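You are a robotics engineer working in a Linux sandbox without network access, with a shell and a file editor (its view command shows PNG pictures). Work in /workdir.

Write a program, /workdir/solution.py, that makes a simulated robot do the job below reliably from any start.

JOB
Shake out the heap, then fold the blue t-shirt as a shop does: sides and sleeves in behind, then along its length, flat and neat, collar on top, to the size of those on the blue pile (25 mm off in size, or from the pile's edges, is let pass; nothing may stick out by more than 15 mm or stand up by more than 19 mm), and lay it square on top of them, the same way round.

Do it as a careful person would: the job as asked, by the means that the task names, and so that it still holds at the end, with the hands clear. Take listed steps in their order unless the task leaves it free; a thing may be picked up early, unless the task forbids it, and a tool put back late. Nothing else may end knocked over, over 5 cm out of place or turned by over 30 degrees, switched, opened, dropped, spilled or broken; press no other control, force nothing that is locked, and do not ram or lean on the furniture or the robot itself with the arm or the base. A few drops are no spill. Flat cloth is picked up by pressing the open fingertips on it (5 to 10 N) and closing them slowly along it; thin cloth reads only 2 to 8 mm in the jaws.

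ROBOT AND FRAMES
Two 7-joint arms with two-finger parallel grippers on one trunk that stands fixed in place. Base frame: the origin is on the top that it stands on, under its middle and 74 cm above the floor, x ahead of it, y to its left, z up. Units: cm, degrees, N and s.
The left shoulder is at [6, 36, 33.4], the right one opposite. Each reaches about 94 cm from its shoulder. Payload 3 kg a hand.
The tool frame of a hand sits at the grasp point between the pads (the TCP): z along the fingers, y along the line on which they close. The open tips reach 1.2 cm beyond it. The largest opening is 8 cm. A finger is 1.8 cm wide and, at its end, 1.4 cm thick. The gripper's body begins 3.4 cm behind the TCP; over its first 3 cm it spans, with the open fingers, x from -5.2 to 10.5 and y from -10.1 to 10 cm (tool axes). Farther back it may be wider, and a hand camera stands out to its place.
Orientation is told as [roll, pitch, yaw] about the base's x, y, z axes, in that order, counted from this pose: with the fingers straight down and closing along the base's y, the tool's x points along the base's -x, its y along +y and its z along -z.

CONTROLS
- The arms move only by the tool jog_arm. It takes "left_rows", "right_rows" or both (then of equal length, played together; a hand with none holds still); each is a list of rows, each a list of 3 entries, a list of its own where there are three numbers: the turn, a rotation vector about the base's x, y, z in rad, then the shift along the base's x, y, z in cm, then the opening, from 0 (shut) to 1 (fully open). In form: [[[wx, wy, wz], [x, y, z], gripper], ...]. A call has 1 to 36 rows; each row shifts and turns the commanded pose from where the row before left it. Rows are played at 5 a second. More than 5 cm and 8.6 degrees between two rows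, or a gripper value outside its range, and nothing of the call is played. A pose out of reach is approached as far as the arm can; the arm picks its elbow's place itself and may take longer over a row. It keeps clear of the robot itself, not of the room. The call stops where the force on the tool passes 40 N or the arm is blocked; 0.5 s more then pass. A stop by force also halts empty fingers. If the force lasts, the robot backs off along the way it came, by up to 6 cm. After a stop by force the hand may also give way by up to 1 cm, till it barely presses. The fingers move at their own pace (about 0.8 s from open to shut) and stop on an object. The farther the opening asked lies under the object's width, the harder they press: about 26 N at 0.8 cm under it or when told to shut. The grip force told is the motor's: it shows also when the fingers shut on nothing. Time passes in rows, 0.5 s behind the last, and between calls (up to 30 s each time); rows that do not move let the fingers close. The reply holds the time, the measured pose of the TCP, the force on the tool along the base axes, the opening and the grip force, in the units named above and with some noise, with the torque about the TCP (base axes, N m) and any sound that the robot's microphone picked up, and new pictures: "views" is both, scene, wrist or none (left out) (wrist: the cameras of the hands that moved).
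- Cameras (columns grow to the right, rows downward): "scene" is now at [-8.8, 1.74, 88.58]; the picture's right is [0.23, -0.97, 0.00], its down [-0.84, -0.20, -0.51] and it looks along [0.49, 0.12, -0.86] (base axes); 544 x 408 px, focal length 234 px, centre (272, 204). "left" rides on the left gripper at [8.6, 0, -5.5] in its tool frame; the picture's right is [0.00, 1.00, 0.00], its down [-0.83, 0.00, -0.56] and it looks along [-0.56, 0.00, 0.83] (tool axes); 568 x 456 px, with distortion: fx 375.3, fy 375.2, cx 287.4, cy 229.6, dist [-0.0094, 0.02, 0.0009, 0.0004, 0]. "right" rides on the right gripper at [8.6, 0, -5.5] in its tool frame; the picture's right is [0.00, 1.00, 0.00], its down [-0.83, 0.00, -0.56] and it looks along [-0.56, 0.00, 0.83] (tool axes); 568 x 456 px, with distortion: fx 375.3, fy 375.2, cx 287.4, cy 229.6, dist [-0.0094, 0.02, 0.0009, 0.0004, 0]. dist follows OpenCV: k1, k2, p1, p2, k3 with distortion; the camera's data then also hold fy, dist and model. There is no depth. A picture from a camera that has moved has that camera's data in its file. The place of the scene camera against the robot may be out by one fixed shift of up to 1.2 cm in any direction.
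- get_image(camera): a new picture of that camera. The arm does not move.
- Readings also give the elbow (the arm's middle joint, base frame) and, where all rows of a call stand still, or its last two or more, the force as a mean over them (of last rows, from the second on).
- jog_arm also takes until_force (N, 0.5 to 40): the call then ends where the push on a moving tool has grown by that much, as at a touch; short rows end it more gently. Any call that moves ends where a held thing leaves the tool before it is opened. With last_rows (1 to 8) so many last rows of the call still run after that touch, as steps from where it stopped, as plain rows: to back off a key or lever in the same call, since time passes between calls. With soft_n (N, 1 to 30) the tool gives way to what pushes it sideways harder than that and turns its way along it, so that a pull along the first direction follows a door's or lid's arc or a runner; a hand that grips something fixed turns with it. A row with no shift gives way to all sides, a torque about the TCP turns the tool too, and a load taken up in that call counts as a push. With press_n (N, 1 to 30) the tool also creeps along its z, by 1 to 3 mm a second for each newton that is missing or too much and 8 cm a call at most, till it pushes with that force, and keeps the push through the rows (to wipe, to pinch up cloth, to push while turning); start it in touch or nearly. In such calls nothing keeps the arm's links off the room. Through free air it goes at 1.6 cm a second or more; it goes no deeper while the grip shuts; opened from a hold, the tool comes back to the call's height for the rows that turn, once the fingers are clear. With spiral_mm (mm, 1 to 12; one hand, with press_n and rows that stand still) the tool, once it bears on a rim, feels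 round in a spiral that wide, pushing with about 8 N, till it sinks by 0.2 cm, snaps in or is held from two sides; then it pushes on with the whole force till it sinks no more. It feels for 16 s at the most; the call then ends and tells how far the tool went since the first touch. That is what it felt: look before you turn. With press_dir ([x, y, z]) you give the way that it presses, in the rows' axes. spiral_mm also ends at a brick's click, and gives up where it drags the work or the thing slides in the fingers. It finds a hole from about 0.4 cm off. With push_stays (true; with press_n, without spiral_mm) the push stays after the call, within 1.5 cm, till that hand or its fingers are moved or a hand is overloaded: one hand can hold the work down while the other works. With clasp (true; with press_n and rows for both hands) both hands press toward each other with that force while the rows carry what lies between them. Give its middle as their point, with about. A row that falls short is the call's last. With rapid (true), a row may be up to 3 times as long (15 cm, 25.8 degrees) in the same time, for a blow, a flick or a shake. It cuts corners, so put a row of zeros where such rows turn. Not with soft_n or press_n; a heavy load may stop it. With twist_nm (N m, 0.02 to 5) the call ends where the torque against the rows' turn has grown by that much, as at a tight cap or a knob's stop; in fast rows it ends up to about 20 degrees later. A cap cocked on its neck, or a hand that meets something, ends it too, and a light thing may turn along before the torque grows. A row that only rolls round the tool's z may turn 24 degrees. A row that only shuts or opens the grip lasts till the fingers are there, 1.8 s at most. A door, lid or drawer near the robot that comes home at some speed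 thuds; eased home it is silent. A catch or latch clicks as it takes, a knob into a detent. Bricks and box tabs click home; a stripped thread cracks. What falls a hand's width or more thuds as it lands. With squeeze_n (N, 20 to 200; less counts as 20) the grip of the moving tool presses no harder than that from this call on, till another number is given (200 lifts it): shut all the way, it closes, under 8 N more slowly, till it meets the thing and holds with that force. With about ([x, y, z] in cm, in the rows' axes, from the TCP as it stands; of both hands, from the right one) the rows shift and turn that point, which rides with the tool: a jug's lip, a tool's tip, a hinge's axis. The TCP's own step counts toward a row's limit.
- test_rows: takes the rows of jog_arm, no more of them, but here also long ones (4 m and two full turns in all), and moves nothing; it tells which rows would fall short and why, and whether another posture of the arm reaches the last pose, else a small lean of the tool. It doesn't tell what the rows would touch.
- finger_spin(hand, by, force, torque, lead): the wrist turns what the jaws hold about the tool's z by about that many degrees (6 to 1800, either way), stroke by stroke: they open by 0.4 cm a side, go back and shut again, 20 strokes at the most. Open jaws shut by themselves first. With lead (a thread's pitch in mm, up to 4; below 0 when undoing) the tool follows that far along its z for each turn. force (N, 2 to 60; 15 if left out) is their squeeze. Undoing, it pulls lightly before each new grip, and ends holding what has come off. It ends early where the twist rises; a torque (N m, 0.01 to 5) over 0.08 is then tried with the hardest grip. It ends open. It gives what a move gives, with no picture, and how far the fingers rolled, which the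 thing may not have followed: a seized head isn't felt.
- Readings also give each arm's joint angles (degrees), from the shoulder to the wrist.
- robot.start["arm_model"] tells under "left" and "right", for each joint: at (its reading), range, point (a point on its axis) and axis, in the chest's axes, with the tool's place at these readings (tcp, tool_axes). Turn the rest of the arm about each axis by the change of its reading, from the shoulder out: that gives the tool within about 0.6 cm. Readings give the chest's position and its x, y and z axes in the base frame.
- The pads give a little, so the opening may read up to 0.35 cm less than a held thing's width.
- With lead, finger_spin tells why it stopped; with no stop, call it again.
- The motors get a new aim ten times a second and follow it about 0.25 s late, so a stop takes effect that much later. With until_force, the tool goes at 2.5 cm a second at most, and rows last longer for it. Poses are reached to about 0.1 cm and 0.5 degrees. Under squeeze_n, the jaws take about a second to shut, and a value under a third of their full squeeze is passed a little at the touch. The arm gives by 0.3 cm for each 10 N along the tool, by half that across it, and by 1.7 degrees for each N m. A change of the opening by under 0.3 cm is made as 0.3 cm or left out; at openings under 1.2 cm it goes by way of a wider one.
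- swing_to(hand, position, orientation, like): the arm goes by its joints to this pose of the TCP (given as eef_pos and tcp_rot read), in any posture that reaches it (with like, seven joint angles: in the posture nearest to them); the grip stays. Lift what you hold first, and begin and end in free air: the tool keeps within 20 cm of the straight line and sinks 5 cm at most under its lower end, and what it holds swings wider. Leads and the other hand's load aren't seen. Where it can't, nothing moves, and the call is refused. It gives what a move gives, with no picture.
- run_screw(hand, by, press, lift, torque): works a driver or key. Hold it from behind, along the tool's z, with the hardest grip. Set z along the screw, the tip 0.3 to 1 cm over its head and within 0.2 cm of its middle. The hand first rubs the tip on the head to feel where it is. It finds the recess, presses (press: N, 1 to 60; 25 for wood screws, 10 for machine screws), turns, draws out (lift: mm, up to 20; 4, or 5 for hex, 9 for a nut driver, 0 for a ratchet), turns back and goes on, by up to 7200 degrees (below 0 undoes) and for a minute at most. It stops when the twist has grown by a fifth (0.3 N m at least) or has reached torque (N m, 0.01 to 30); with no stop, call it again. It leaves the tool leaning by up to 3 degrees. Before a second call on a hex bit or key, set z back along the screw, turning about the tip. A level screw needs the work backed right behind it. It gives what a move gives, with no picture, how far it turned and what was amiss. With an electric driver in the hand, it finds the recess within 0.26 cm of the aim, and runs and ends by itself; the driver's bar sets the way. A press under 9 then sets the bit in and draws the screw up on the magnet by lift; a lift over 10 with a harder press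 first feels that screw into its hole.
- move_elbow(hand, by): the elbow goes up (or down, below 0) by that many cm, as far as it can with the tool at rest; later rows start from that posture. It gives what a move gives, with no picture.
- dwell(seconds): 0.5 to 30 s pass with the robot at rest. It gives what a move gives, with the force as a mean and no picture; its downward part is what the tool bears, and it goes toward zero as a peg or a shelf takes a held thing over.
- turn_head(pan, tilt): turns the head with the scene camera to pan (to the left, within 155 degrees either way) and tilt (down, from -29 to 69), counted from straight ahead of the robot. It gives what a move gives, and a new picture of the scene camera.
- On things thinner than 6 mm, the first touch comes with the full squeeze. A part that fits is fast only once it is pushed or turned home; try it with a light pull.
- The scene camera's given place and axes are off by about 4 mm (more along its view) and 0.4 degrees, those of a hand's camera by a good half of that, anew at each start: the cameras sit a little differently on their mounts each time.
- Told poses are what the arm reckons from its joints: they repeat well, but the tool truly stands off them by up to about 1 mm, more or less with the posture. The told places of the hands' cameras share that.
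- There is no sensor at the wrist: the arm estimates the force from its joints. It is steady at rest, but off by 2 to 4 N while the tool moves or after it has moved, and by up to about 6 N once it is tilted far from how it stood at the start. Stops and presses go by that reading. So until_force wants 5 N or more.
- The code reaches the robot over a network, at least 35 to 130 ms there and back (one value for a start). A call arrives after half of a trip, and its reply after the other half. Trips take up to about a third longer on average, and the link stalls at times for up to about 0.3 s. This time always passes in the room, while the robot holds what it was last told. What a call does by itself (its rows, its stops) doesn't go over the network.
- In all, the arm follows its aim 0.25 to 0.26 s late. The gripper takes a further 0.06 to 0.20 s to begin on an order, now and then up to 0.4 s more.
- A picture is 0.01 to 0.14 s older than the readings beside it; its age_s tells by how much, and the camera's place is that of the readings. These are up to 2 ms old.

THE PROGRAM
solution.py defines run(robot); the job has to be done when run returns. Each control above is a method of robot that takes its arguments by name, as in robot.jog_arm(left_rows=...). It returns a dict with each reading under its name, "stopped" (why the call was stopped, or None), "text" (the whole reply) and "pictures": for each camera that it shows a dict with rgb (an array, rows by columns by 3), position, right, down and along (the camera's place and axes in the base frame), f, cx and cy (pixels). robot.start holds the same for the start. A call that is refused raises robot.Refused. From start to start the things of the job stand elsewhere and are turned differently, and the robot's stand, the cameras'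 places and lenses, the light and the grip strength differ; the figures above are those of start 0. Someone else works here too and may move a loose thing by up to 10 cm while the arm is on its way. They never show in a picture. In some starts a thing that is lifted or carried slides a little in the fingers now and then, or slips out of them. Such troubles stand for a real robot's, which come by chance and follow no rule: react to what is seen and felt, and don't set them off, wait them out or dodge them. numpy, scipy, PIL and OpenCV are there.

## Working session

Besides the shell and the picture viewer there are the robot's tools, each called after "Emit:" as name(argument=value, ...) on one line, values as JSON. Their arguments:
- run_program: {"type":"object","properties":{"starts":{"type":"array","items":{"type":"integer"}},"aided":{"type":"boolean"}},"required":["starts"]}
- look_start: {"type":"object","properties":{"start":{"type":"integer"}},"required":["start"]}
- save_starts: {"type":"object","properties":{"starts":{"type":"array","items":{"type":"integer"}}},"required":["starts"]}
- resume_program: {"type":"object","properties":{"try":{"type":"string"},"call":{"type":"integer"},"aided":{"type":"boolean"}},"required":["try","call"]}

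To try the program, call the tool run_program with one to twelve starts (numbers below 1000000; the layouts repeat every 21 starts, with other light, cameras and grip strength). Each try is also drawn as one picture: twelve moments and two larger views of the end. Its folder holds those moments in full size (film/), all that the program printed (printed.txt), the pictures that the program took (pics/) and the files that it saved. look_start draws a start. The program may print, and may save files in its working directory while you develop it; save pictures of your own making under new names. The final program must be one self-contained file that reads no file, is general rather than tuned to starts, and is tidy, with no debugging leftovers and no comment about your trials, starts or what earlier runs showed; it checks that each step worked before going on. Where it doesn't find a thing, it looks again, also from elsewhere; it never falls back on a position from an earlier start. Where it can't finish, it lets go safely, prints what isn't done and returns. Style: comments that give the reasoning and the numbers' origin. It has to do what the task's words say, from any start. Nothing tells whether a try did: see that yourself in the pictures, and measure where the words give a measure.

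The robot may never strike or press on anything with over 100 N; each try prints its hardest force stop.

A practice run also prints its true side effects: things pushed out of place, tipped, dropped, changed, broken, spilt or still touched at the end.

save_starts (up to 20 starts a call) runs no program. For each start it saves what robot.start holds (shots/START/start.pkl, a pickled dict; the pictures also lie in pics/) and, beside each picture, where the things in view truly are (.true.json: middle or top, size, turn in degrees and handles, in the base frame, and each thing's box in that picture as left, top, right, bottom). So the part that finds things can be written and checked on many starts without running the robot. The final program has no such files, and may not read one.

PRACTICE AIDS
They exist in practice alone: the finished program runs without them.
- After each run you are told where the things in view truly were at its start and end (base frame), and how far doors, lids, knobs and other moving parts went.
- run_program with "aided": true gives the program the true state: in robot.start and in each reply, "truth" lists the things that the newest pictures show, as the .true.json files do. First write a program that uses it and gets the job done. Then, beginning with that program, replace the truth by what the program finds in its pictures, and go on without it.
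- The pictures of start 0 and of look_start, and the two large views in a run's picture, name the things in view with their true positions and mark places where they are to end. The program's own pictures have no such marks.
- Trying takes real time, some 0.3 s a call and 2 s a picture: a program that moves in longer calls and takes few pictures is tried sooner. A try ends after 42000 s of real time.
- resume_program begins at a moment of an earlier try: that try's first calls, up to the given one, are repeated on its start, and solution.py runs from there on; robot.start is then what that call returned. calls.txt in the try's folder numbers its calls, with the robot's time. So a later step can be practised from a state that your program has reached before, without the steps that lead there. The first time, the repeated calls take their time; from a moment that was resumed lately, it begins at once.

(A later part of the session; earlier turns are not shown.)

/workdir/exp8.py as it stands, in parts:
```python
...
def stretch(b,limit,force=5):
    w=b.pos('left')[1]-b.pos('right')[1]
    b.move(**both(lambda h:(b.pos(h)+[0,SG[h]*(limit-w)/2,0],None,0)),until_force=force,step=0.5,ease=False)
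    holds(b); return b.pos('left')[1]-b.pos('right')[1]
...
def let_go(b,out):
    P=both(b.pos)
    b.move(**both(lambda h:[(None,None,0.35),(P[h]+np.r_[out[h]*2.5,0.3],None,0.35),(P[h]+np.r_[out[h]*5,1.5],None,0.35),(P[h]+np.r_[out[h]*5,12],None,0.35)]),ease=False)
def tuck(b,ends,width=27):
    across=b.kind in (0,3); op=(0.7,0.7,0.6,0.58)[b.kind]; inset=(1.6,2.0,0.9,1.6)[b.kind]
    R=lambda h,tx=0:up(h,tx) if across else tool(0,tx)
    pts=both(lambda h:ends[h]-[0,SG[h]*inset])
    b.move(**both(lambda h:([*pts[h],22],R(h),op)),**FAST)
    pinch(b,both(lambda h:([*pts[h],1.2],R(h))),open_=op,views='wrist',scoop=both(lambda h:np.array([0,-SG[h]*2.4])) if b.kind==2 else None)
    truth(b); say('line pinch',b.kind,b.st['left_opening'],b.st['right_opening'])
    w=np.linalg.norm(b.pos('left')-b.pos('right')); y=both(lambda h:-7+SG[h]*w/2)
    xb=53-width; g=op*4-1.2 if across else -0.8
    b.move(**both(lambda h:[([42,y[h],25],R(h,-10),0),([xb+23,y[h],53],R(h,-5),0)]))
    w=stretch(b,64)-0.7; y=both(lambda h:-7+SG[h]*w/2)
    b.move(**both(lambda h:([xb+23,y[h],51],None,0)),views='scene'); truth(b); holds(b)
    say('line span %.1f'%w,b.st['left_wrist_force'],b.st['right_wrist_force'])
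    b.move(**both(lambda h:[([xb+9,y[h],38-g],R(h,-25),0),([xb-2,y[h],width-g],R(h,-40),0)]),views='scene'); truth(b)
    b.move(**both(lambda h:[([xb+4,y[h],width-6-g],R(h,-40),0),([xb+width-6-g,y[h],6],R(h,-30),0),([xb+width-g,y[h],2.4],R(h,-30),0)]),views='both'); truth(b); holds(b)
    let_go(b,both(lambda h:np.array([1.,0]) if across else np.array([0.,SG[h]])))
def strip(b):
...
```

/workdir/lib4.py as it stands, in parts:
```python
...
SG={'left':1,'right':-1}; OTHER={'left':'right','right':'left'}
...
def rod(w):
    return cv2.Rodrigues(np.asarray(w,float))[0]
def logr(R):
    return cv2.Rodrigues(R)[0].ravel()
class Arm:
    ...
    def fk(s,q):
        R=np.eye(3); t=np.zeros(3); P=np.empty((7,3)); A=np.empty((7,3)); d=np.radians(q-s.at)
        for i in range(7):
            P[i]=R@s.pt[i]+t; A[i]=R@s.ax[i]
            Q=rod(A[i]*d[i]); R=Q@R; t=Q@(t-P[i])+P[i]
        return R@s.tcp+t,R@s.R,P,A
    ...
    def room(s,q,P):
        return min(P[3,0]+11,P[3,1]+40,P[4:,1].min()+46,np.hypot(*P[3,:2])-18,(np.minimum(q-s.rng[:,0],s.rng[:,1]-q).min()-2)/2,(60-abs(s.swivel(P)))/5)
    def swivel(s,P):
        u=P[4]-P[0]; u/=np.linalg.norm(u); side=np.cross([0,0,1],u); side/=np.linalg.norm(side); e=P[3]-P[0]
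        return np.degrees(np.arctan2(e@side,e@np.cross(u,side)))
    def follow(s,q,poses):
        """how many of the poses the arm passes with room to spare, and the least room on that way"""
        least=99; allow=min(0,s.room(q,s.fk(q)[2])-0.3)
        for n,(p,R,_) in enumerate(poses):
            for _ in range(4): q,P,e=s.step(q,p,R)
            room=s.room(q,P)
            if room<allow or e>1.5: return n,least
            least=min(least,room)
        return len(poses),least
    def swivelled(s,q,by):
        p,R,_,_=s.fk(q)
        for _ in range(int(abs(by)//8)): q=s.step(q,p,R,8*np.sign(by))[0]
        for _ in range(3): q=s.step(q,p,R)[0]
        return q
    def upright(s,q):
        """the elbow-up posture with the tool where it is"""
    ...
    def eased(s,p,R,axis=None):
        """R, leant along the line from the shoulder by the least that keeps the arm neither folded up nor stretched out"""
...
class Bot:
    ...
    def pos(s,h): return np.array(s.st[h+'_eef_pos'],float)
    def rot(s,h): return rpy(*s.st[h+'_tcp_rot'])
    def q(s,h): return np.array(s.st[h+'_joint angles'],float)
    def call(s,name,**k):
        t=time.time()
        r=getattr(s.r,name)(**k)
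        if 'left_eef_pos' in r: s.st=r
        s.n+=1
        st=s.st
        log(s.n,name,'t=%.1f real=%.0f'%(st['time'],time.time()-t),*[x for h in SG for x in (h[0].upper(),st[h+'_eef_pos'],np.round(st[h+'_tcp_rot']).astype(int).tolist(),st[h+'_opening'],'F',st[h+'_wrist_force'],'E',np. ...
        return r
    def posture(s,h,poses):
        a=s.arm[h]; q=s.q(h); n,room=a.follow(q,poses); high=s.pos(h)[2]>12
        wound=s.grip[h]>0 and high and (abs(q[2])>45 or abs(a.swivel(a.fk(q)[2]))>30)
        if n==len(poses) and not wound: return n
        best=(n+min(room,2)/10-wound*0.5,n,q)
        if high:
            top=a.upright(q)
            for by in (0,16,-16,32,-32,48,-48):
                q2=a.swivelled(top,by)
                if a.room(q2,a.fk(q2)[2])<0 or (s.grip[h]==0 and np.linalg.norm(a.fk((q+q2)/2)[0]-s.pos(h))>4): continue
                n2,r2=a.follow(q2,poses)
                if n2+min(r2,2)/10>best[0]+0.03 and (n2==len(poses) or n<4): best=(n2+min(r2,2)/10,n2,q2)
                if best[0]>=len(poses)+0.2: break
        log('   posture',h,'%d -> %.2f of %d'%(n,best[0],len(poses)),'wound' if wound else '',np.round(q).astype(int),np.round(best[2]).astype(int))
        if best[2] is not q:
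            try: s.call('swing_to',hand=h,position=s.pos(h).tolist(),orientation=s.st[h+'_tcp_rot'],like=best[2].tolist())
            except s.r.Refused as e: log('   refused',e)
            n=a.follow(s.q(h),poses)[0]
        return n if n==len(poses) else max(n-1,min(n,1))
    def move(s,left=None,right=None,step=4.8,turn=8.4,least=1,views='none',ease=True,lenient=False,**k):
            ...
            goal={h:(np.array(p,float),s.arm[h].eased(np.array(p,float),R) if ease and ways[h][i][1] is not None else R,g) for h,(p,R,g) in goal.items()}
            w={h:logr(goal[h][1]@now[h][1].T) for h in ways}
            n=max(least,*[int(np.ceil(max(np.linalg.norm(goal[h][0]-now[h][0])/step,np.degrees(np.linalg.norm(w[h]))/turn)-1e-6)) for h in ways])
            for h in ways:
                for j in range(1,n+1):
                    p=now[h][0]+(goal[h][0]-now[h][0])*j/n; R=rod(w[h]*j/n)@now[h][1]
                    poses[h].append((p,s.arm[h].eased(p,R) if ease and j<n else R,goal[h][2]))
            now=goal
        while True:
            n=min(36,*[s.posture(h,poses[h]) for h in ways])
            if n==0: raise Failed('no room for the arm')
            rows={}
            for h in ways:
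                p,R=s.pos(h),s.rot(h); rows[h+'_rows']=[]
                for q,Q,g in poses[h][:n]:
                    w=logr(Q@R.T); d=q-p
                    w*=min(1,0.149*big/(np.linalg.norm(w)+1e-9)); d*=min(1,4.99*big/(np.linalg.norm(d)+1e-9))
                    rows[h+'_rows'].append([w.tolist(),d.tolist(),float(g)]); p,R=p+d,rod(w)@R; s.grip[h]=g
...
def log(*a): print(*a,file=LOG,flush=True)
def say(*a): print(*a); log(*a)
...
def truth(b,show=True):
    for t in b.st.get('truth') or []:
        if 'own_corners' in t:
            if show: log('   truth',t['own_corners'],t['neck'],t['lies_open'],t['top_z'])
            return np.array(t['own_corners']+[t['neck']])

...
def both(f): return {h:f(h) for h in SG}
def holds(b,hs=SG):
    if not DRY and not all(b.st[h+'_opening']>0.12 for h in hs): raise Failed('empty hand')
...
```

```bash
cd /workdir && python3 - <<'EOF'
s=open('lib4.py').read()
a=s.index('    def posture(s,h,poses):'); b=s.index('        while True:\n            n=min(36')
s=s[:a]+'''    def posture(s,h,poses,want=0):
        a=s.arm[h]; q=s.q(h); n,room=a.follow(q,poses); high=s.pos(h)[2]>12
        wound=s.grip[h]>0 and high and (abs(q[2])>45 or abs(a.swivel(a.fk(q)[2]))>30)
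        if n==len(poses) and not wound and (not want or room>=want): return n
        best=(n+min(room,3)/10-wound*0.5,n,q)
        if high:
            top=a.upright(q)
            for by in (0,16,-16,32,-32,48,-48):
                q2=a.swivelled(top,by)
                if a.room(q2,a.fk(q2)[2])<0 or (s.grip[h]==0 and np.linalg.norm(a.fk((q+q2)/2)[0]-s.pos(h))>4): continue
                n2,r2=a.follow(q2,poses)
                if n2+min(r2,3)/10>best[0]+0.05 and (n2==len(poses) or n<4): best=(n2+min(r2,3)/10,n2,q2)
                if best[0]>=len(poses)+0.25: break
        log('   posture',h,'%d -> %.2f of %d'%(n,best[0],len(poses)),'wound' if wound else '',np.round(q).astype(int),np.round(best[2]).astype(int))
        if best[2] is not q:
            try: s.call('swing_to',hand=h,position=s.pos(h).tolist(),orientation=s.st[h+'_tcp_rot'],like=best[2].tolist())
            except s.r.Refused as e: log('   refused',e)
            n=a.follow(s.q(h),poses)[0]
        if n<len(poses) and (n<4 or not high): n=a.follow(s.q(h),poses,-2)[0]
        return n if n==len(poses) else max(n-1,min(n,1))
    def prepare(s,**ways):
        for h,poses in s.path(ways,4.8,8.4,1,True).items(): s.posture(h,poses,1.0)
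    def path(s,ways,step,turn,least,ease):
        poses={h:[] for h in ways}; now={h:(s.pos(h),s.rot(h),s.grip[h]) for h in ways}
        for i in range(len(next(iter(ways.values())))):
            goal={h:tuple(o if v is None else v for v,o in zip(w[i],now[h])) for h,w in ways.items()}
            goal={h:(np.maximum(p,[-99,-999,ZMIN]),R,g) for h,(p,R,g) in goal.items()}
            goal={h:(np.array(p,float),s.arm[h].eased(np.array(p,float),R) if ease and ways[h][i][1] is not None else R,g) for h,(p,R,g) in goal.items()}
            w={h:logr(goal[h][1]@now[h][1].T) for h in ways}
            n=max(least,*[int(np.ceil(max(np.linalg.norm(goal[h][0]-now[h][0])/step,np.degrees(np.linalg.norm(w[h]))/turn)-1e-6)) for h in ways])
            for h in ways:
                for j in range(1,n+1):
                    p=now[h][0]+(goal[h][0]-now[h][0])*j/n; R=rod(w[h]*j/n)@now[h][1]
                    poses[h].append((p,s.arm[h].eased(p,R) if ease and j<n else R,goal[h][2]))
            now=goal
        return poses
    def move(s,left=None,right=None,step=4.8,turn=8.4,least=1,views='none',ease=True,lenient=False,**k):
        big=3 if k.get('rapid') else 1
        ways={h:(w if isinstance(w,list) else [w]) for h,w in(('left',left),('right',right)) if w is not None}
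        poses=s.path(ways,step,turn,least,ease)
'''+s[b:]
s=s.replace("def follow(s,q,poses):","def follow(s,q,poses,allow=0):").replace("allow=min(0,s.room(q,s.fk(q)[2])-0.3)","allow=min(allow,s.room(q,s.fk(q)[2])-0.3)")
open('lib4.py','w').write(s)
s=open('exp8.py').read()
old=s[s.index("    w=stretch(b,64)-0.7"):s.index("    let_go(b,both(lambda h:np.array([1.,0])")]
new='''    down=lambda h:[([xb+9,y[h],38-g],R(h,-25),0),([xb-2,y[h],width-g],R(h,-40),0)]
    back=lambda h:[([xb+4,y[h],width-6-g],R(h,-40),0),([xb+width-6-g,y[h],6],R(h,-30),0),([xb+width-g,y[h],2.4],R(h,-30),0)]
    y=both(lambda h:-7+SG[h]*(30 if across else 32))
    b.prepare(**both(lambda h:[([xb+23,y[h],53],None,0)]+down(h)+back(h)))
    w=stretch(b,64)-0.7; y=both(lambda h:-7+SG[h]*w/2)
    b.move(**both(lambda h:([xb+23,y[h],51],None,0)),views='scene'); truth(b); holds(b)
    say('line span %.1f'%w,b.st['left_wrist_force'],b.st['right_wrist_force'])
    b.move(**both(down),views='scene'); truth(b)
    b.move(**both(back),views='both'); truth(b); holds(b)
'''
s=s.replace(old,new)
open('exp8.py','w').write(s)
EOF
cat lib4.py pile.py exp8.py > solution.py; python3 /tmp/d9.py | grep -v "t=1[0-3] left"; grep -v "   q " /tmp/log.txt | tail -36 | cut -c1-220
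```

```text
--- 0 left [-1, 1]
regrasp left [22.   20.75] -45
--- 0 left [-1, -1]
regrasp left [ 22. -27.] -45
--- 0 right [-1, 0.6]
regrasp right [20.    8.75] 45
seam 52.8 line [ 35.8 -35. ] [42.75 22.75]
line pinch 0 0.4 0.4
line span 57.3 [0.0, 0.0, 0.0] [0.0, 0.0, 0.0]
strip y -38.0 23.8 x [(26.0, 52.75), (26.0, 52.75), (26.0, 52.75), (26.0, 52.75), (26.0, 52.75), (26.0, 52.75), (26.0, 52.75)] top []
push side 1 along 4.2 across -18.2 turn -5.0 spot -1.6
middle pinch 0.7 0.4 0.4 w 23.5
--- 2 left [-1, 1]
regrasp left [22.   20.75] -45
--- 2 left [-1, -1]
regrasp left [ 22. -27.] -45
--- 2 right [-1, 0.6]
regrasp right [20.    8.75] 45
seam 52.8 line [ 41.8 -35. ] [42.75 22.75]
line pinch 2 0.4 0.4
line span 57.3 [0.0, 0.0, 0.0] [0.0, 0.0, 0.0]
strip y -38.0 23.8 x [(26.0, 52.75), (26.0, 52.75), (26.0, 52.75), (26.0, 52.75), (26.0, 52.75), (26.0, 52.75), (26.0, 52.75)] top []
push side 1 along 4.2 across -18.2 turn -5.0 spot -1.6
middle pinch 0.7 0.4 0.4 w 23.5
   posture right 18 -> 20.30 of 20  [-14 -19  14 108   5  95   0] [  4 -19   0 108   0  95   4]
18 swing_to t=38.4 real=0 L [49.0, 18.6, 53.0] [0, 5, 0] 0.4 F [0.0, 0.0, 0.0] E [7, 36, 66] R [49.0, -32.5, 53.0] [0, 5, 0] 0.4 F [0.0, 0.0, 0.0] E [4, -36, 66] 
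19 jog_arm t=40.4 real=0 L [49.0, 22.0, 53.0] [0, 5, 0] 0.4 F [0.0, 0.0, 0.0] E [6, 37, 66] R [49.0, -36.0, 53.0] [0, 5, 0] 0.4 F [0.0, 0.0, 0.0] E [4, -36, 66] 
20 jog_arm t=41.2 real=0 L [49.0, 21.6, 51.0] [0, 5, 0] 0.4 F [0.0, 0.0, 0.0] E [6, 37, 66] R [49.0, -35.6, 51.0] [0, 5, 0] 0.4 F [0.0, 0.0, 0.0] E [3, -36, 66] 
line span 57.3 [0.0, 0.0, 0.0] [0.0, 0.0, 0.0]
21 jog_arm t=43.4 real=0 L [24.0, 21.7, 27.8] [0, 40, 0] 0.4 F [0.0, 0.0, 0.0] E [-1, 41, 65] R [24.0, -35.7, 27.8] [0, 40, 0] 0.4 F [0.0, 0.0, 0.0] E [-6, -37, 64] 
22 jog_arm t=45.8 real=0 L [53.8, 21.6, 2.4] [0, 30, 0] 0.4 F [0.0, 0.0, 0.0] E [30, 27, 53] R [53.8, -35.6, 2.4] [0, 30, 0] 0.4 F [0.0, 0.0, 0.0] E [31, -35, 55] 
23 jog_arm t=47.6 real=0 L [53.8, 26.6, 14.4] [0, 30, 0] 2.8 F [0.0, 0.0, 0.0] E [25, 31, 60] R [53.8, -40.6, 14.4] [0, 30, 0] 2.8 F [0.0, 0.0, 0.0] E [25, -37, 60] 
24 jog_arm t=50.6 real=0 L [43.0, 0.0, 51.0] [-9, 27, -5] 8.0 F [0.0, 0.0, 0.0] E [15, 30, 64] R [50.0, -38.0, 26.0] [10, 0, 90] 8.0 F [0.0, 0.0, 0.0] E [10, -36, 66] 
strip y -38.0 23.8 x [(26.0, 52.75), (26.0, 52.75), (26.0, 52.75), (26.0, 52.75), (26.0, 52.75), (26.0, 52.75), (26.0, 52.75)] top []
push side 1 along 4.2 across -18.2 turn -5.0 spot -1.6
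25 jog_arm t=53.2 real=0 L [29.9, 77.5, 16.0] [1, -20, -87] 8.0 F [0.0, 0.0, 0.0] E [-1, 56, 58] R [50.0, -38.0, 26.0] [10, 0, 90] 8.0 F [0.0, 0.0, 0.0] E [10, -36, 66] 
   posture left 5 -> 5.30 of 5 wound [  49  -33 -111  128  -23   60 -133] [ -69   12    6  128   11   57 -157]
26 swing_to t=54.7 real=0 L [29.9, 77.5, 16.0] [1, -20, -87] 8.0 F [0.0, 0.0, 0.0] E [12, 49, 63] R [50.0, -38.0, 26.0] [10, 0, 90] 8.0 F [0.0, 0.0, 0.0] E [10, -36, 66] 
27 jog_arm t=56.3 real=0 L [29.9, 77.5, 1.7] [1, -20, -87] 8.0 F [0.0, 0.0, 0.0] E [15, 57, 56] R [50.0, -38.0, 26.0] [10, 0, 90] 8.0 F [0.0, 0.0, 0.0] E [10, -36, 66] 
28 jog_arm t=60.5 real=0 L [36.4, 57.2, 1.7] [1, -20, -92] 8.0 F [0.0, 0.0, 0.0] E [18, 51, 60] R [50.0, -38.0, 26.0] [10, 0, 90] 8.0 F [0.0, 0.0, 0.0] E [10, -36, 66] 
29 jog_arm t=62.1 real=0 L [46.3, 62.2, 16.0] [-15, 0, -90] 8.0 F [0.0, 0.0, 0.0] E [17, 44, 63] R [50.0, -38.0, 26.0] [10, 0, 90] 8.0 F [0.0, 0.0, 0.0] E [10, -36, 66] 
30 jog_arm t=63.9 real=0 L [47.0, 42.0, 45.0] [0, 34, 0] 8.0 F [0.0, 0.0, 0.0] E [12, 36, 65] R [50.0, -38.0, 26.0] [10, 0, 90] 8.0 F [0.0, 0.0, 0.0] E [10, -36, 66] 
31 jog_arm t=65.5 real=0 L [33.6, 4.3, 26.0] [0, 5, 0] 5.6 F [0.0, 0.0, 0.0] E [-2, 28, 64] R [51.1, -25.7, 24.0] [6, -8, 140] 5.6 F [0.0, 0.0, 0.0] E [13, -34, 65] 
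32 jog_arm t=66.7 real=0 L [33.6, 4.3, 26.0] [0, 5, 0] 5.6 F [0.0, 0.0, 0.0] E [-2, 28, 64] R [51.2, -7.8, 18.0] [0, -20, 180] 5.6 F [0.0, 0.0, 0.0] E [23, -29, 61] 
   posture left 3 -> 3.30 of 3 wound [ -8 -24  54 144  27  58  27] [ 48 -14  -1 145   4  53  45]
33 swing_to t=68.2 real=0 L [33.6, 4.3, 26.0] [0, 5, 0] 5.6 F [0.0, 0.0, 0.0] E [6, 36, 66] R [51.2, -7.8, 18.0] [0, -20, 180] 5.6 F [0.0, 0.0, 0.0] E [23, -29, 61] 
34 jog_arm t=69.4 real=0 L [27.6, -3.7, 8.5] [0, -5, 0] 5.6 F [0.0, 0.0, 0.0] E [14, 23, 62] R [51.1, -3.7, 8.6] [0, -20, 180] 5.6 F [0.0, 0.0, 0.0] E [27, -27, 56] 
35 jog_arm t=70.6 real=0 L [27.6, -3.7, 1.4] [0, -5, 0] 5.6 F [0.0, 0.0, 0.0] E [17, 18, 58] R [51.2, -3.7, 1.7] [0, -20, 180] 5.6 F [0.0, 0.0, 0.0] E [30, -25, 52] 
36 jog_arm t=71.4 real=0 L [27.6, -3.7, 1.4] [0, -5, 0] 0.4 F [0.0, 0.0, 0.0] E [17, 18, 58] R [51.2, -3.7, 1.7] [0, -20, 180] 0.4 F [0.0, 0.0, 0.0] E [30, -25, 52] 
middle pinch 0.7 0.4 0.4 w 23.5
37 jog_arm t=73.8 real=0 L [30.7, -3.7, 38.0] [0, -5, 0] 0.4 F [0.0, 0.0, 0.0] E [4, 37, 66] R [55.3, -3.7, 38.0] [0, -20, 180] 0.4 F [0.0, 0.0, 0.0] E [22, -29, 61] 
38 jog_arm t=76.8 real=0 L [43.0, 23.6, 42.0] [-23, -5, -89] 0.4 F [0.0, 0.0, 0.0] E [8, 46, 64] R [43.0, -0.9, 42.0] [23, -20, 86] 0.4 F [0.0, 0.0, 0.0] E [10, -33, 66] 
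39 jog_arm t=78.8 real=0 L [36.0, 54.3, 42.4] [-25, -5, -89] 0.4 F [0.0, 0.0, 0.0] E [-2, 55, 59] R [36.0, 29.7, 42.4] [26, -19, 86] 0.4 F [0.0, 0.0, 0.0] E [21, -19, 57] 
   posture left 3 -> 5.30 of 5  [ 49 -47 -55 122 -29 114 -84] [  -4  -23  -20  124  -12  102 -110]
40 swing_to t=80.3 real=0 L [36.0, 54.3, 42.4] [-25, -5, -89] 0.4 F [0.0, 0.0, 0.0] E [1, 38, 66] R [36.0, 29.7, 42.4] [26, -19, 86] 0.4 F [0.0, 0.0, 0.0] E [21, -19, 57] 
41 jog_arm t=81.9 real=0 L [20.8, 54.3, 37.4] [-40, -5, -88] 0.4 F [0.0, 0.0, 0.0] E [-8, 37, 63] R [20.8, 29.7, 37.4] [42, -18, 83] 0.4 F [0.0, 0.0, 0.0] E [17, -21, 60] 
42 jog_arm t=84.7 real=0 L [54.0, 54.2, 7.7] [-30, -5, -89] 0.4 F [0.0, 0.0, 0.0] E [30, 39, 55] R [54.0, 29.7, 7.7] [6, -34, 90] 0.4 F [0.0, 0.0, 0.0] E [29, -15, 42] 
43 jog_arm t=86.9 real=0 L [59.0, 51.2, 19.7] [-30, -5, -89] 2.8 F [0.0, 0.0, 0.0] E [28, 38, 57] R [59.0, 26.7, 19.7] [6, -34, 90] 2.8 F [0.0, 0.0, 0.0] E [29, -18, 47] 
44 jog_arm t=88.5 real=0 L [59.0, 51.2, 19.7] [-30, -5, -89] 2.8 F [0.0, 0.0, 0.0] E [28, 38, 57] R [50.0, -15.0, 30.0] [0, 0, 90] 8.0 F [0.0, 0.0, 0.0] E [9, -34, 66] 
45 jog_arm t=90.3 real=0 L [47.0, 42.0, 45.0] [0, 34, 0] 8.0 F [0.0, 0.0, 0.0] E [12, 37, 65] R [50.0, -15.0, 30.0] [0, 0, 90] 8.0 F [0.0, 0.0, 0.0] E [9, -34, 66] 
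```

```bash
cd /workdir && ls && wc -l lib4.py pile.py exp8.py solution.py && cat lib4.py
```

```text
dry7.py
dry8.py
exp3.py
exp4.py
exp5.py
exp6.py
exp7.py
exp8.py
hang.py
kin.py
lg
lib0.py
lib1.py
lib2.py
lib3.py
lib4.py
log.txt
mock.py
montage.py
ov.py
picks.py
pics
pile.py
runs
shots
solution.py
start0
util.py
  224 lib4.py
   39 pile.py
  166 exp8.py
  429 solution.py
  858 total
import numpy as np, cv2, time
from scipy import ndimage as ndi
from scipy.spatial.transform import Rotation as Rot
R0=np.diag([-1.,1.,-1.])
SG={'left':1,'right':-1}; OTHER={'left':'right','right':'left'}
def rpy(r,p,y): return Rot.from_euler('xyz',[r,p,y],degrees=True).as_matrix()@R0
def to_rpy(R): return Rot.from_matrix(R@R0.T).as_euler('xyz',degrees=True)
def tool(yaw,tx=0,ty=0): return Rot.from_rotvec(np.radians([ty,-tx,0])).as_matrix()@rpy(0,0,yaw)
def near_yaw(yaw,ref): return (yaw-ref+90)%180-90+ref
def rod(w):
    return cv2.Rodrigues(np.asarray(w,float))[0]
def logr(R):
    return cv2.Rodrigues(R)[0].ravel()
class Arm:
    def __init__(s,start,h):
        m=start['arm_model'][h]; c=np.array(start['chest position']); s.h=h
        s.at=np.array(m['at']); s.rng=np.array(m['range']); s.pt=np.array(m['point'])+c
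        s.ax=np.array(m['axis']); s.ax/=np.linalg.norm(s.ax,axis=1)[:,None]
        s.tcp=np.array(m['tcp'])+c; s.R=np.array(m['tool_axes']).T
    def fk(s,q):
        R=np.eye(3); t=np.zeros(3); P=np.empty((7,3)); A=np.empty((7,3)); d=np.radians(q-s.at)
        for i in range(7):
            P[i]=R@s.pt[i]+t; A[i]=R@s.ax[i]
            Q=rod(A[i]*d[i]); R=Q@R; t=Q@(t-P[i])+P[i]
        return R@s.tcp+t,R@s.R,P,A
    def step(s,q,p,R,swivel=0.0):
        x,Q,P,A=s.fk(q)
        e=np.r_[(p-x)/100,logr(R@Q.T)*0.3]; n=np.linalg.norm(e)
        r=(x-P)/100
        J=np.vstack([(A[:,[1,2,0]]*r[:,[2,0,1]]-A[:,[2,0,1]]*r[:,[1,2,0]]).T,A.T*0.3])
        d=J.T@np.linalg.solve(J@J.T+(1e-4+0.5*n*n)*np.eye(6),e)
        if swivel:
            k=np.linalg.svd(J)[2][-1]; v=np.cross(A[:3],P[3]-P[:3]).T@k[:3]
            d+=k*np.radians(swivel)*np.sign(v@np.cross(P[4]-P[0],P[3]-P[0]))
        d*=min(1,0.3/(np.abs(d).max()+1e-9))
        return np.clip(q+np.degrees(d),s.rng[:,0],s.rng[:,1]),P,n*100
    def room(s,q,P):
        return min(P[3,0]+11,P[3,1]+40,P[4:,1].min()+46,np.hypot(*P[3,:2])-18,(np.minimum(q-s.rng[:,0],s.rng[:,1]-q).min()-2)/2,(60-abs(s.swivel(P)))/5)
    def swivel(s,P):
        u=P[4]-P[0]; u/=np.linalg.norm(u); side=np.cross([0,0,1],u); side/=np.linalg.norm(side); e=P[3]-P[0]
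        return np.degrees(np.arctan2(e@side,e@np.cross(u,side)))
    def follow(s,q,poses,allow=0):
        """how many of the poses the arm passes with room to spare, and the least room on that way"""
        least=99; allow=min(allow,s.room(q,s.fk(q)[2])-0.3)
        for n,(p,R,_) in enumerate(poses):
            for _ in range(4): q,P,e=s.step(q,p,R)
            room=s.room(q,P)
            if room<allow or e>1.5: return n,least
            least=min(least,room)
        return len(poses),least
    def swivelled(s,q,by):
        p,R,_,_=s.fk(q)
        for _ in range(int(abs(by)//8)): q=s.step(q,p,R,8*np.sign(by))[0]
        for _ in range(3): q=s.step(q,p,R)[0]
        return q
    def upright(s,q):
        """the elbow-up posture with the tool where it is"""
        p,R,P,_=s.fk(q); d=P[4]-P[0]; D=np.linalg.norm(d)
        rise=np.degrees(np.arcsin(d[2]/D)+np.arccos(np.clip((32.7**2+D*D-39.3**2)/(2*32.7*D),-1,1)))
        best=None
        for q7 in (q[6],q[6]+60,q[6]-60):
            k=np.array([-SG[s.h]*np.degrees(np.arctan2(d[1],d[0])),90-rise-14.6,0,q[3],0,60,q7]); k=np.clip(k,s.rng[:,0],s.rng[:,1])
            for _ in range(25): k,_,e=s.step(k,p,R)
            if e<0.05: return k
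        return q
    def eased(s,p,R,axis=None):
        """R, leant along the line from the shoulder by the least that keeps the arm neither folded up nor stretched out"""
        S=s.pt[1]; out=np.r_[(p-S)[:2],0]; out/=np.linalg.norm(out); level=np.cross(out,[0,0,1])
        if axis is None: axis=level
        t=np.radians(np.arange(-70,71,2.0))[:,None]; z=R[:,2]
        z=z*np.cos(t)+np.cross(axis,z)*np.sin(t)+axis*(axis@z)*(1-np.cos(t))
        n=np.cross(level,z); n/=np.linalg.norm(n,axis=1)[:,None]
        d=p-21*z-8.8*n-S; D=np.linalg.norm(d,axis=1)
        rise=np.arcsin(d[:,2]/D)+np.arccos(np.clip((32.7**2+D*D-39.3**2)/(2*32.7*D),-1,1))
        E=S[:2]+32.7*np.cos(rise)[:,None]*d[:,:2]/np.linalg.norm(d[:,:2],axis=1)[:,None]
        lack=np.maximum.reduce([D-67,27-D,-8-E[:,0],-41-E[:,1],0*D])
        return rod(axis*t[np.argmin(lack+0.5*np.abs(t[:,0])),0])@R
class Failed(Exception): pass
class Bot:
    def __init__(s,robot):
        s.r=robot; s.st=robot.start; s.n=0
        s.arm={h:Arm(ARM_START or s.st,h) for h in SG}
        s.grip={h:(1.0 if s.st[h+'_opening']>2.5 else 0.0) for h in SG}
    def pos(s,h): return np.array(s.st[h+'_eef_pos'],float)
    def rot(s,h): return rpy(*s.st[h+'_tcp_rot'])
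    def q(s,h): return np.array(s.st[h+'_joint angles'],float)
    def call(s,name,**k):
        t=time.time()
        r=getattr(s.r,name)(**k)
        if 'left_eef_pos' in r: s.st=r
        s.n+=1
        st=s.st
        log(s.n,name,'t=%.1f real=%.0f'%(st['time'],time.time()-t),*[x for h in SG for x in (h[0].upper(),st[h+'_eef_pos'],np.round(st[h+'_tcp_rot']).astype(int).tolist(),st[h+'_opening'],'F',st[h+'_wrist_force'],'E',np.round(st[h+'_elbow']).astype(int).tolist())],r.get('stopped') or '')
        return r
    def posture(s,h,poses,want=0):
        a=s.arm[h]; q=s.q(h); n,room=a.follow(q,poses); high=s.pos(h)[2]>12
        wound=s.grip[h]>0 and high and (abs(q[2])>45 or abs(a.swivel(a.fk(q)[2]))>30)
        if n==len(poses) and not wound and (not want or room>=want): return n
        best=(n+min(room,3)/10-wound*0.5,n,q)
        if high:
            top=a.upright(q)
            for by in (0,16,-16,32,-32,48,-48):
                q2=a.swivelled(top,by)
                if a.room(q2,a.fk(q2)[2])<0 or (s.grip[h]==0 and np.linalg.norm(a.fk((q+q2)/2)[0]-s.pos(h))>4): continue
                n2,r2=a.follow(q2,poses)
                if n2+min(r2,3)/10>best[0]+0.05 and (n2==len(poses) or n<4): best=(n2+min(r2,3)/10,n2,q2)
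                if best[0]>=len(poses)+0.25: break
        log('   posture',h,'%d -> %.2f of %d'%(n,best[0],len(poses)),'wound' if wound else '',np.round(q).astype(int),np.round(best[2]).astype(int))
        if best[2] is not q:
            try: s.call('swing_to',hand=h,position=s.pos(h).tolist(),orientation=s.st[h+'_tcp_rot'],like=best[2].tolist())
            except s.r.Refused as e: log('   refused',e)
            n=a.follow(s.q(h),poses)[0]
        if n<len(poses) and (n<4 or not high): n=a.follow(s.q(h),poses,-2)[0]
        return n if n==len(poses) else max(n-1,min(n,1))
    def prepare(s,**ways):
        for h,poses in s.path(ways,4.8,8.4,1,True).items(): s.posture(h,poses,1.0)
    def path(s,ways,step,turn,least,ease):
        poses={h:[] for h in ways}; now={h:(s.pos(h),s.rot(h),s.grip[h]) for h in ways}
        for i in range(len(next(iter(ways.values())))):
            goal={h:tuple(o if v is None else v for v,o in zip(w[i],now[h])) for h,w in ways.items()}
            goal={h:(np.maximum(p,[-99,-999,ZMIN]),R,g) for h,(p,R,g) in goal.items()}
            goal={h:(np.array(p,float),s.arm[h].eased(np.array(p,float),R) if ease and ways[h][i][1] is not None else R,g) for h,(p,R,g) in goal.items()}
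            w={h:logr(goal[h][1]@now[h][1].T) for h in ways}
            n=max(least,*[int(np.ceil(max(np.linalg.norm(goal[h][0]-now[h][0])/step,np.degrees(np.linalg.norm(w[h]))/turn)-1e-6)) for h in ways])
            for h in ways:
                for j in range(1,n+1):
                    p=now[h][0]+(goal[h][0]-now[h][0])*j/n; R=rod(w[h]*j/n)@now[h][1]
                    poses[h].append((p,s.arm[h].eased(p,R) if ease and j<n else R,goal[h][2]))
            now=goal
        return poses
    def move(s,left=None,right=None,step=4.8,turn=8.4,least=1,views='none',ease=True,lenient=False,**k):
        big=3 if k.get('rapid') else 1
        ways={h:(w if isinstance(w,list) else [w]) for h,w in(('left',left),('right',right)) if w is not None}
        poses=s.path(ways,step,turn,least,ease)
        while True:
            n=min(36,*[s.posture(h,poses[h]) for h in ways])
            if n==0: raise Failed('no room for the arm')
            rows={}
            for h in ways:
                p,R=s.pos(h),s.rot(h); rows[h+'_rows']=[]
                for q,Q,g in poses[h][:n]:
                    w=logr(Q@R.T); d=q-p
                    w*=min(1,0.149*big/(np.linalg.norm(w)+1e-9)); d*=min(1,4.99*big/(np.linalg.norm(d)+1e-9))
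                    rows[h+'_rows'].append([w.tolist(),d.tolist(),float(g)]); p,R=p+d,rod(w)@R; s.grip[h]=g
                poses[h]=poses[h][n:]
            r=s.call('jog_arm',views='none' if poses[h] and 'until_force' not in k else views,**rows,**k)
            if r['stopped'] and 'until_force' not in k and not lenient: raise Failed(r['stopped'])
            if r['stopped'] or not poses[h]: break
        for h in ways: log('   q',h,np.round(s.q(h)).astype(int).tolist())
        return r
    def pic(s,cam):
        r=s.r.get_image(camera=cam); s.n+=1; return r['pictures'][cam]
ARM_START=None; ZMIN=-9
LOG=open('log.txt','w')
def log(*a): print(*a,file=LOG,flush=True)
def say(*a): print(*a); log(*a)
def project(c,P):
    P=np.asarray(P,float)-np.asarray(c['position'])
    z=P@np.asarray(c['along']); z=np.where(z<1e-3,1e-3,z)
    x=P@np.asarray(c['right'])/z; y=P@np.asarray(c['down'])/z
    if 'dist' in c:
        k1,k2,p1,p2,k3=c['dist']; r2=np.minimum(x*x+y*y,2.0); g=1+k1*r2+k2*r2**2+k3*r2**3
        x,y=x*g+2*p1*x*y+p2*(r2+2*x*x),y*g+p1*(r2+2*y*y)+2*p2*x*y
    return np.stack([c['cx']+c['f']*x,c['cy']+c.get('fy',c['f'])*y],-1)
def blue(rgb):
    f=np.log(cv2.GaussianBlur(rgb.astype(np.float32),(0,0),0.8)+8)
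    s=f[...,2]-0.5*(f[...,0]+f[...,1])
    return s>np.median(s[s<np.percentile(s,5)+0.35])+0.3
def filled(m): return ndi.binary_fill_holes(ndi.binary_closing(m,iterations=2)|m)
def sample(c,m,P):
    uv=project(c,P).astype(np.float32)
    return cv2.remap(m.astype(np.float32),uv[...,0],uv[...,1],cv2.INTER_LINEAR)>0.5
def unit(a): return np.array([np.cos(np.radians(a)),np.sin(np.radians(a))])
def heading(d): return np.degrees(np.arctan2(d[1],d[0]))
RES=0.25
GX,GY=np.meshgrid(np.arange(70,-10,-RES),np.arange(100,-55,-RES),indexing='ij')
def topmask(c,z=0.5): return sample(c,filled(blue(c['rgb'])),np.stack([GX,GY,GX*0+z],-1))
def blobs(m):
    l,n=ndi.label(ndi.binary_opening(m,iterations=2))
    out=[np.stack([GX[l==k],GY[l==k]],1) for k in range(1,n+1)]
    return sorted([P for P in out if len(P)*RES**2>30],key=len,reverse=True)
def shirt_pts(b,c,z=0.5):
    m=topmask(c,z)
    if b.pile is not None:
        r=b.pile; G=np.stack([GX,GY,GX*0+z],-1); o=np.asarray(c['position'])
        for h in (0,PILE_TOP):
            Q=(o+(G-o)*(o[2]-h)/(o[2]-z))[...,:2]-r.c
            m&=(np.abs(Q@r.u)>r.length/2+2)|(np.abs(Q@r.v)>r.width/2+2)
    B=blobs(m)
    if not B: raise Failed('no shirt in view')
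    return B[0]
def truth(b,show=True):
    for t in b.st.get('truth') or []:
        if 'own_corners' in t:
            if show: log('   truth',t['own_corners'],t['neck'],t['lies_open'],t['top_z'])
            return np.array(t['own_corners']+[t['neck']])

def ray(c,uv):
    d=np.asarray(c['along'])+np.asarray(c['right'])*(uv[0]-c['cx'])/c['f']+np.asarray(c['down'])*(uv[1]-c['cy'])/c['f']
    return np.asarray(c['position']),d
def up(h,tx=0,ty=0): return tool(-SG[h]*90,tx,-SG[h]*ty)
def both(f): return {h:f(h) for h in SG}
def holds(b,hs=SG):
    if not DRY and not all(b.st[h+'_opening']>0.12 for h in hs): raise Failed('empty hand')
DRY=False
FAST=dict(rapid=True,step=9,turn=16)
STARTS={5316: 0, 5567: 1, 6576: 2, 6187: 3, 6064: 4, 6138: 5, 5168: 6, 6096: 7, 5847: 8, 5280: 9, 6496: 10, 5956: 11, 5262: 12, 6441: 13, 6216: 14, 5380: 15, 5102: 16, 6396: 17, 5414: 18, 5636: 19}
def pinch(b,targets,open_=1.0,views='none',hover=7,scoop=None):
    """targets: {hand:(xyz,R)}"""
    targets={h:(np.array(p,float),b.arm[h].eased(np.array(p,float)+[0,0,3],R,R[:,1])) for h,(p,R) in targets.items()}
    targets={h:(p+[0,0,1.2*(-R[2,2]-1)+0.9*abs(R[2,0])],R) for h,(p,R) in targets.items()}
    b.move(**{h:([*p[:2],hover+p[2]],R,open_) for h,(p,R) in targets.items()},**FAST)
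    if DRY: return b.move(**{h:(None,None,0) for h in targets},ease=False)
    b.move(**{h:[([*p[:2],p[2]+1.2],R,open_),(p,R,open_)] for h,(p,R) in targets.items()},ease=False,lenient=True,views=views)
    still=lambda g:[[0,0,0],[0,0,0],g]
    if scoop: r=b.call('jog_arm',**{h+'_rows':[[[0,0,0],[*(scoop[h]/8),0],open_*(1-k/8)] for k in range(1,9)]+[still(0)] for h in targets},views=views)
    else: r=b.call('jog_arm',**{h+'_rows':[still(0)] for h in targets},views=views)
    if r['stopped']: b.call('jog_arm',**{h+'_rows':[[[0,0,0],[0,0,0.15],0],still(0)] for h in targets},views=views)
    for h in targets: b.grip[h]=0.0
    holds(b,targets)
def shake(b,hs,n=2,a=12,views='none'):
    z=[[0,0,0],[0,0,0],0]
    rows=[[[0,0,0],[0,0,-a],0],z,[[0,0,0],[0,0,a],0],z]*n
    return b.call('jog_arm',**{h+'_rows':rows for h in hs},rapid=True,views=views)
```

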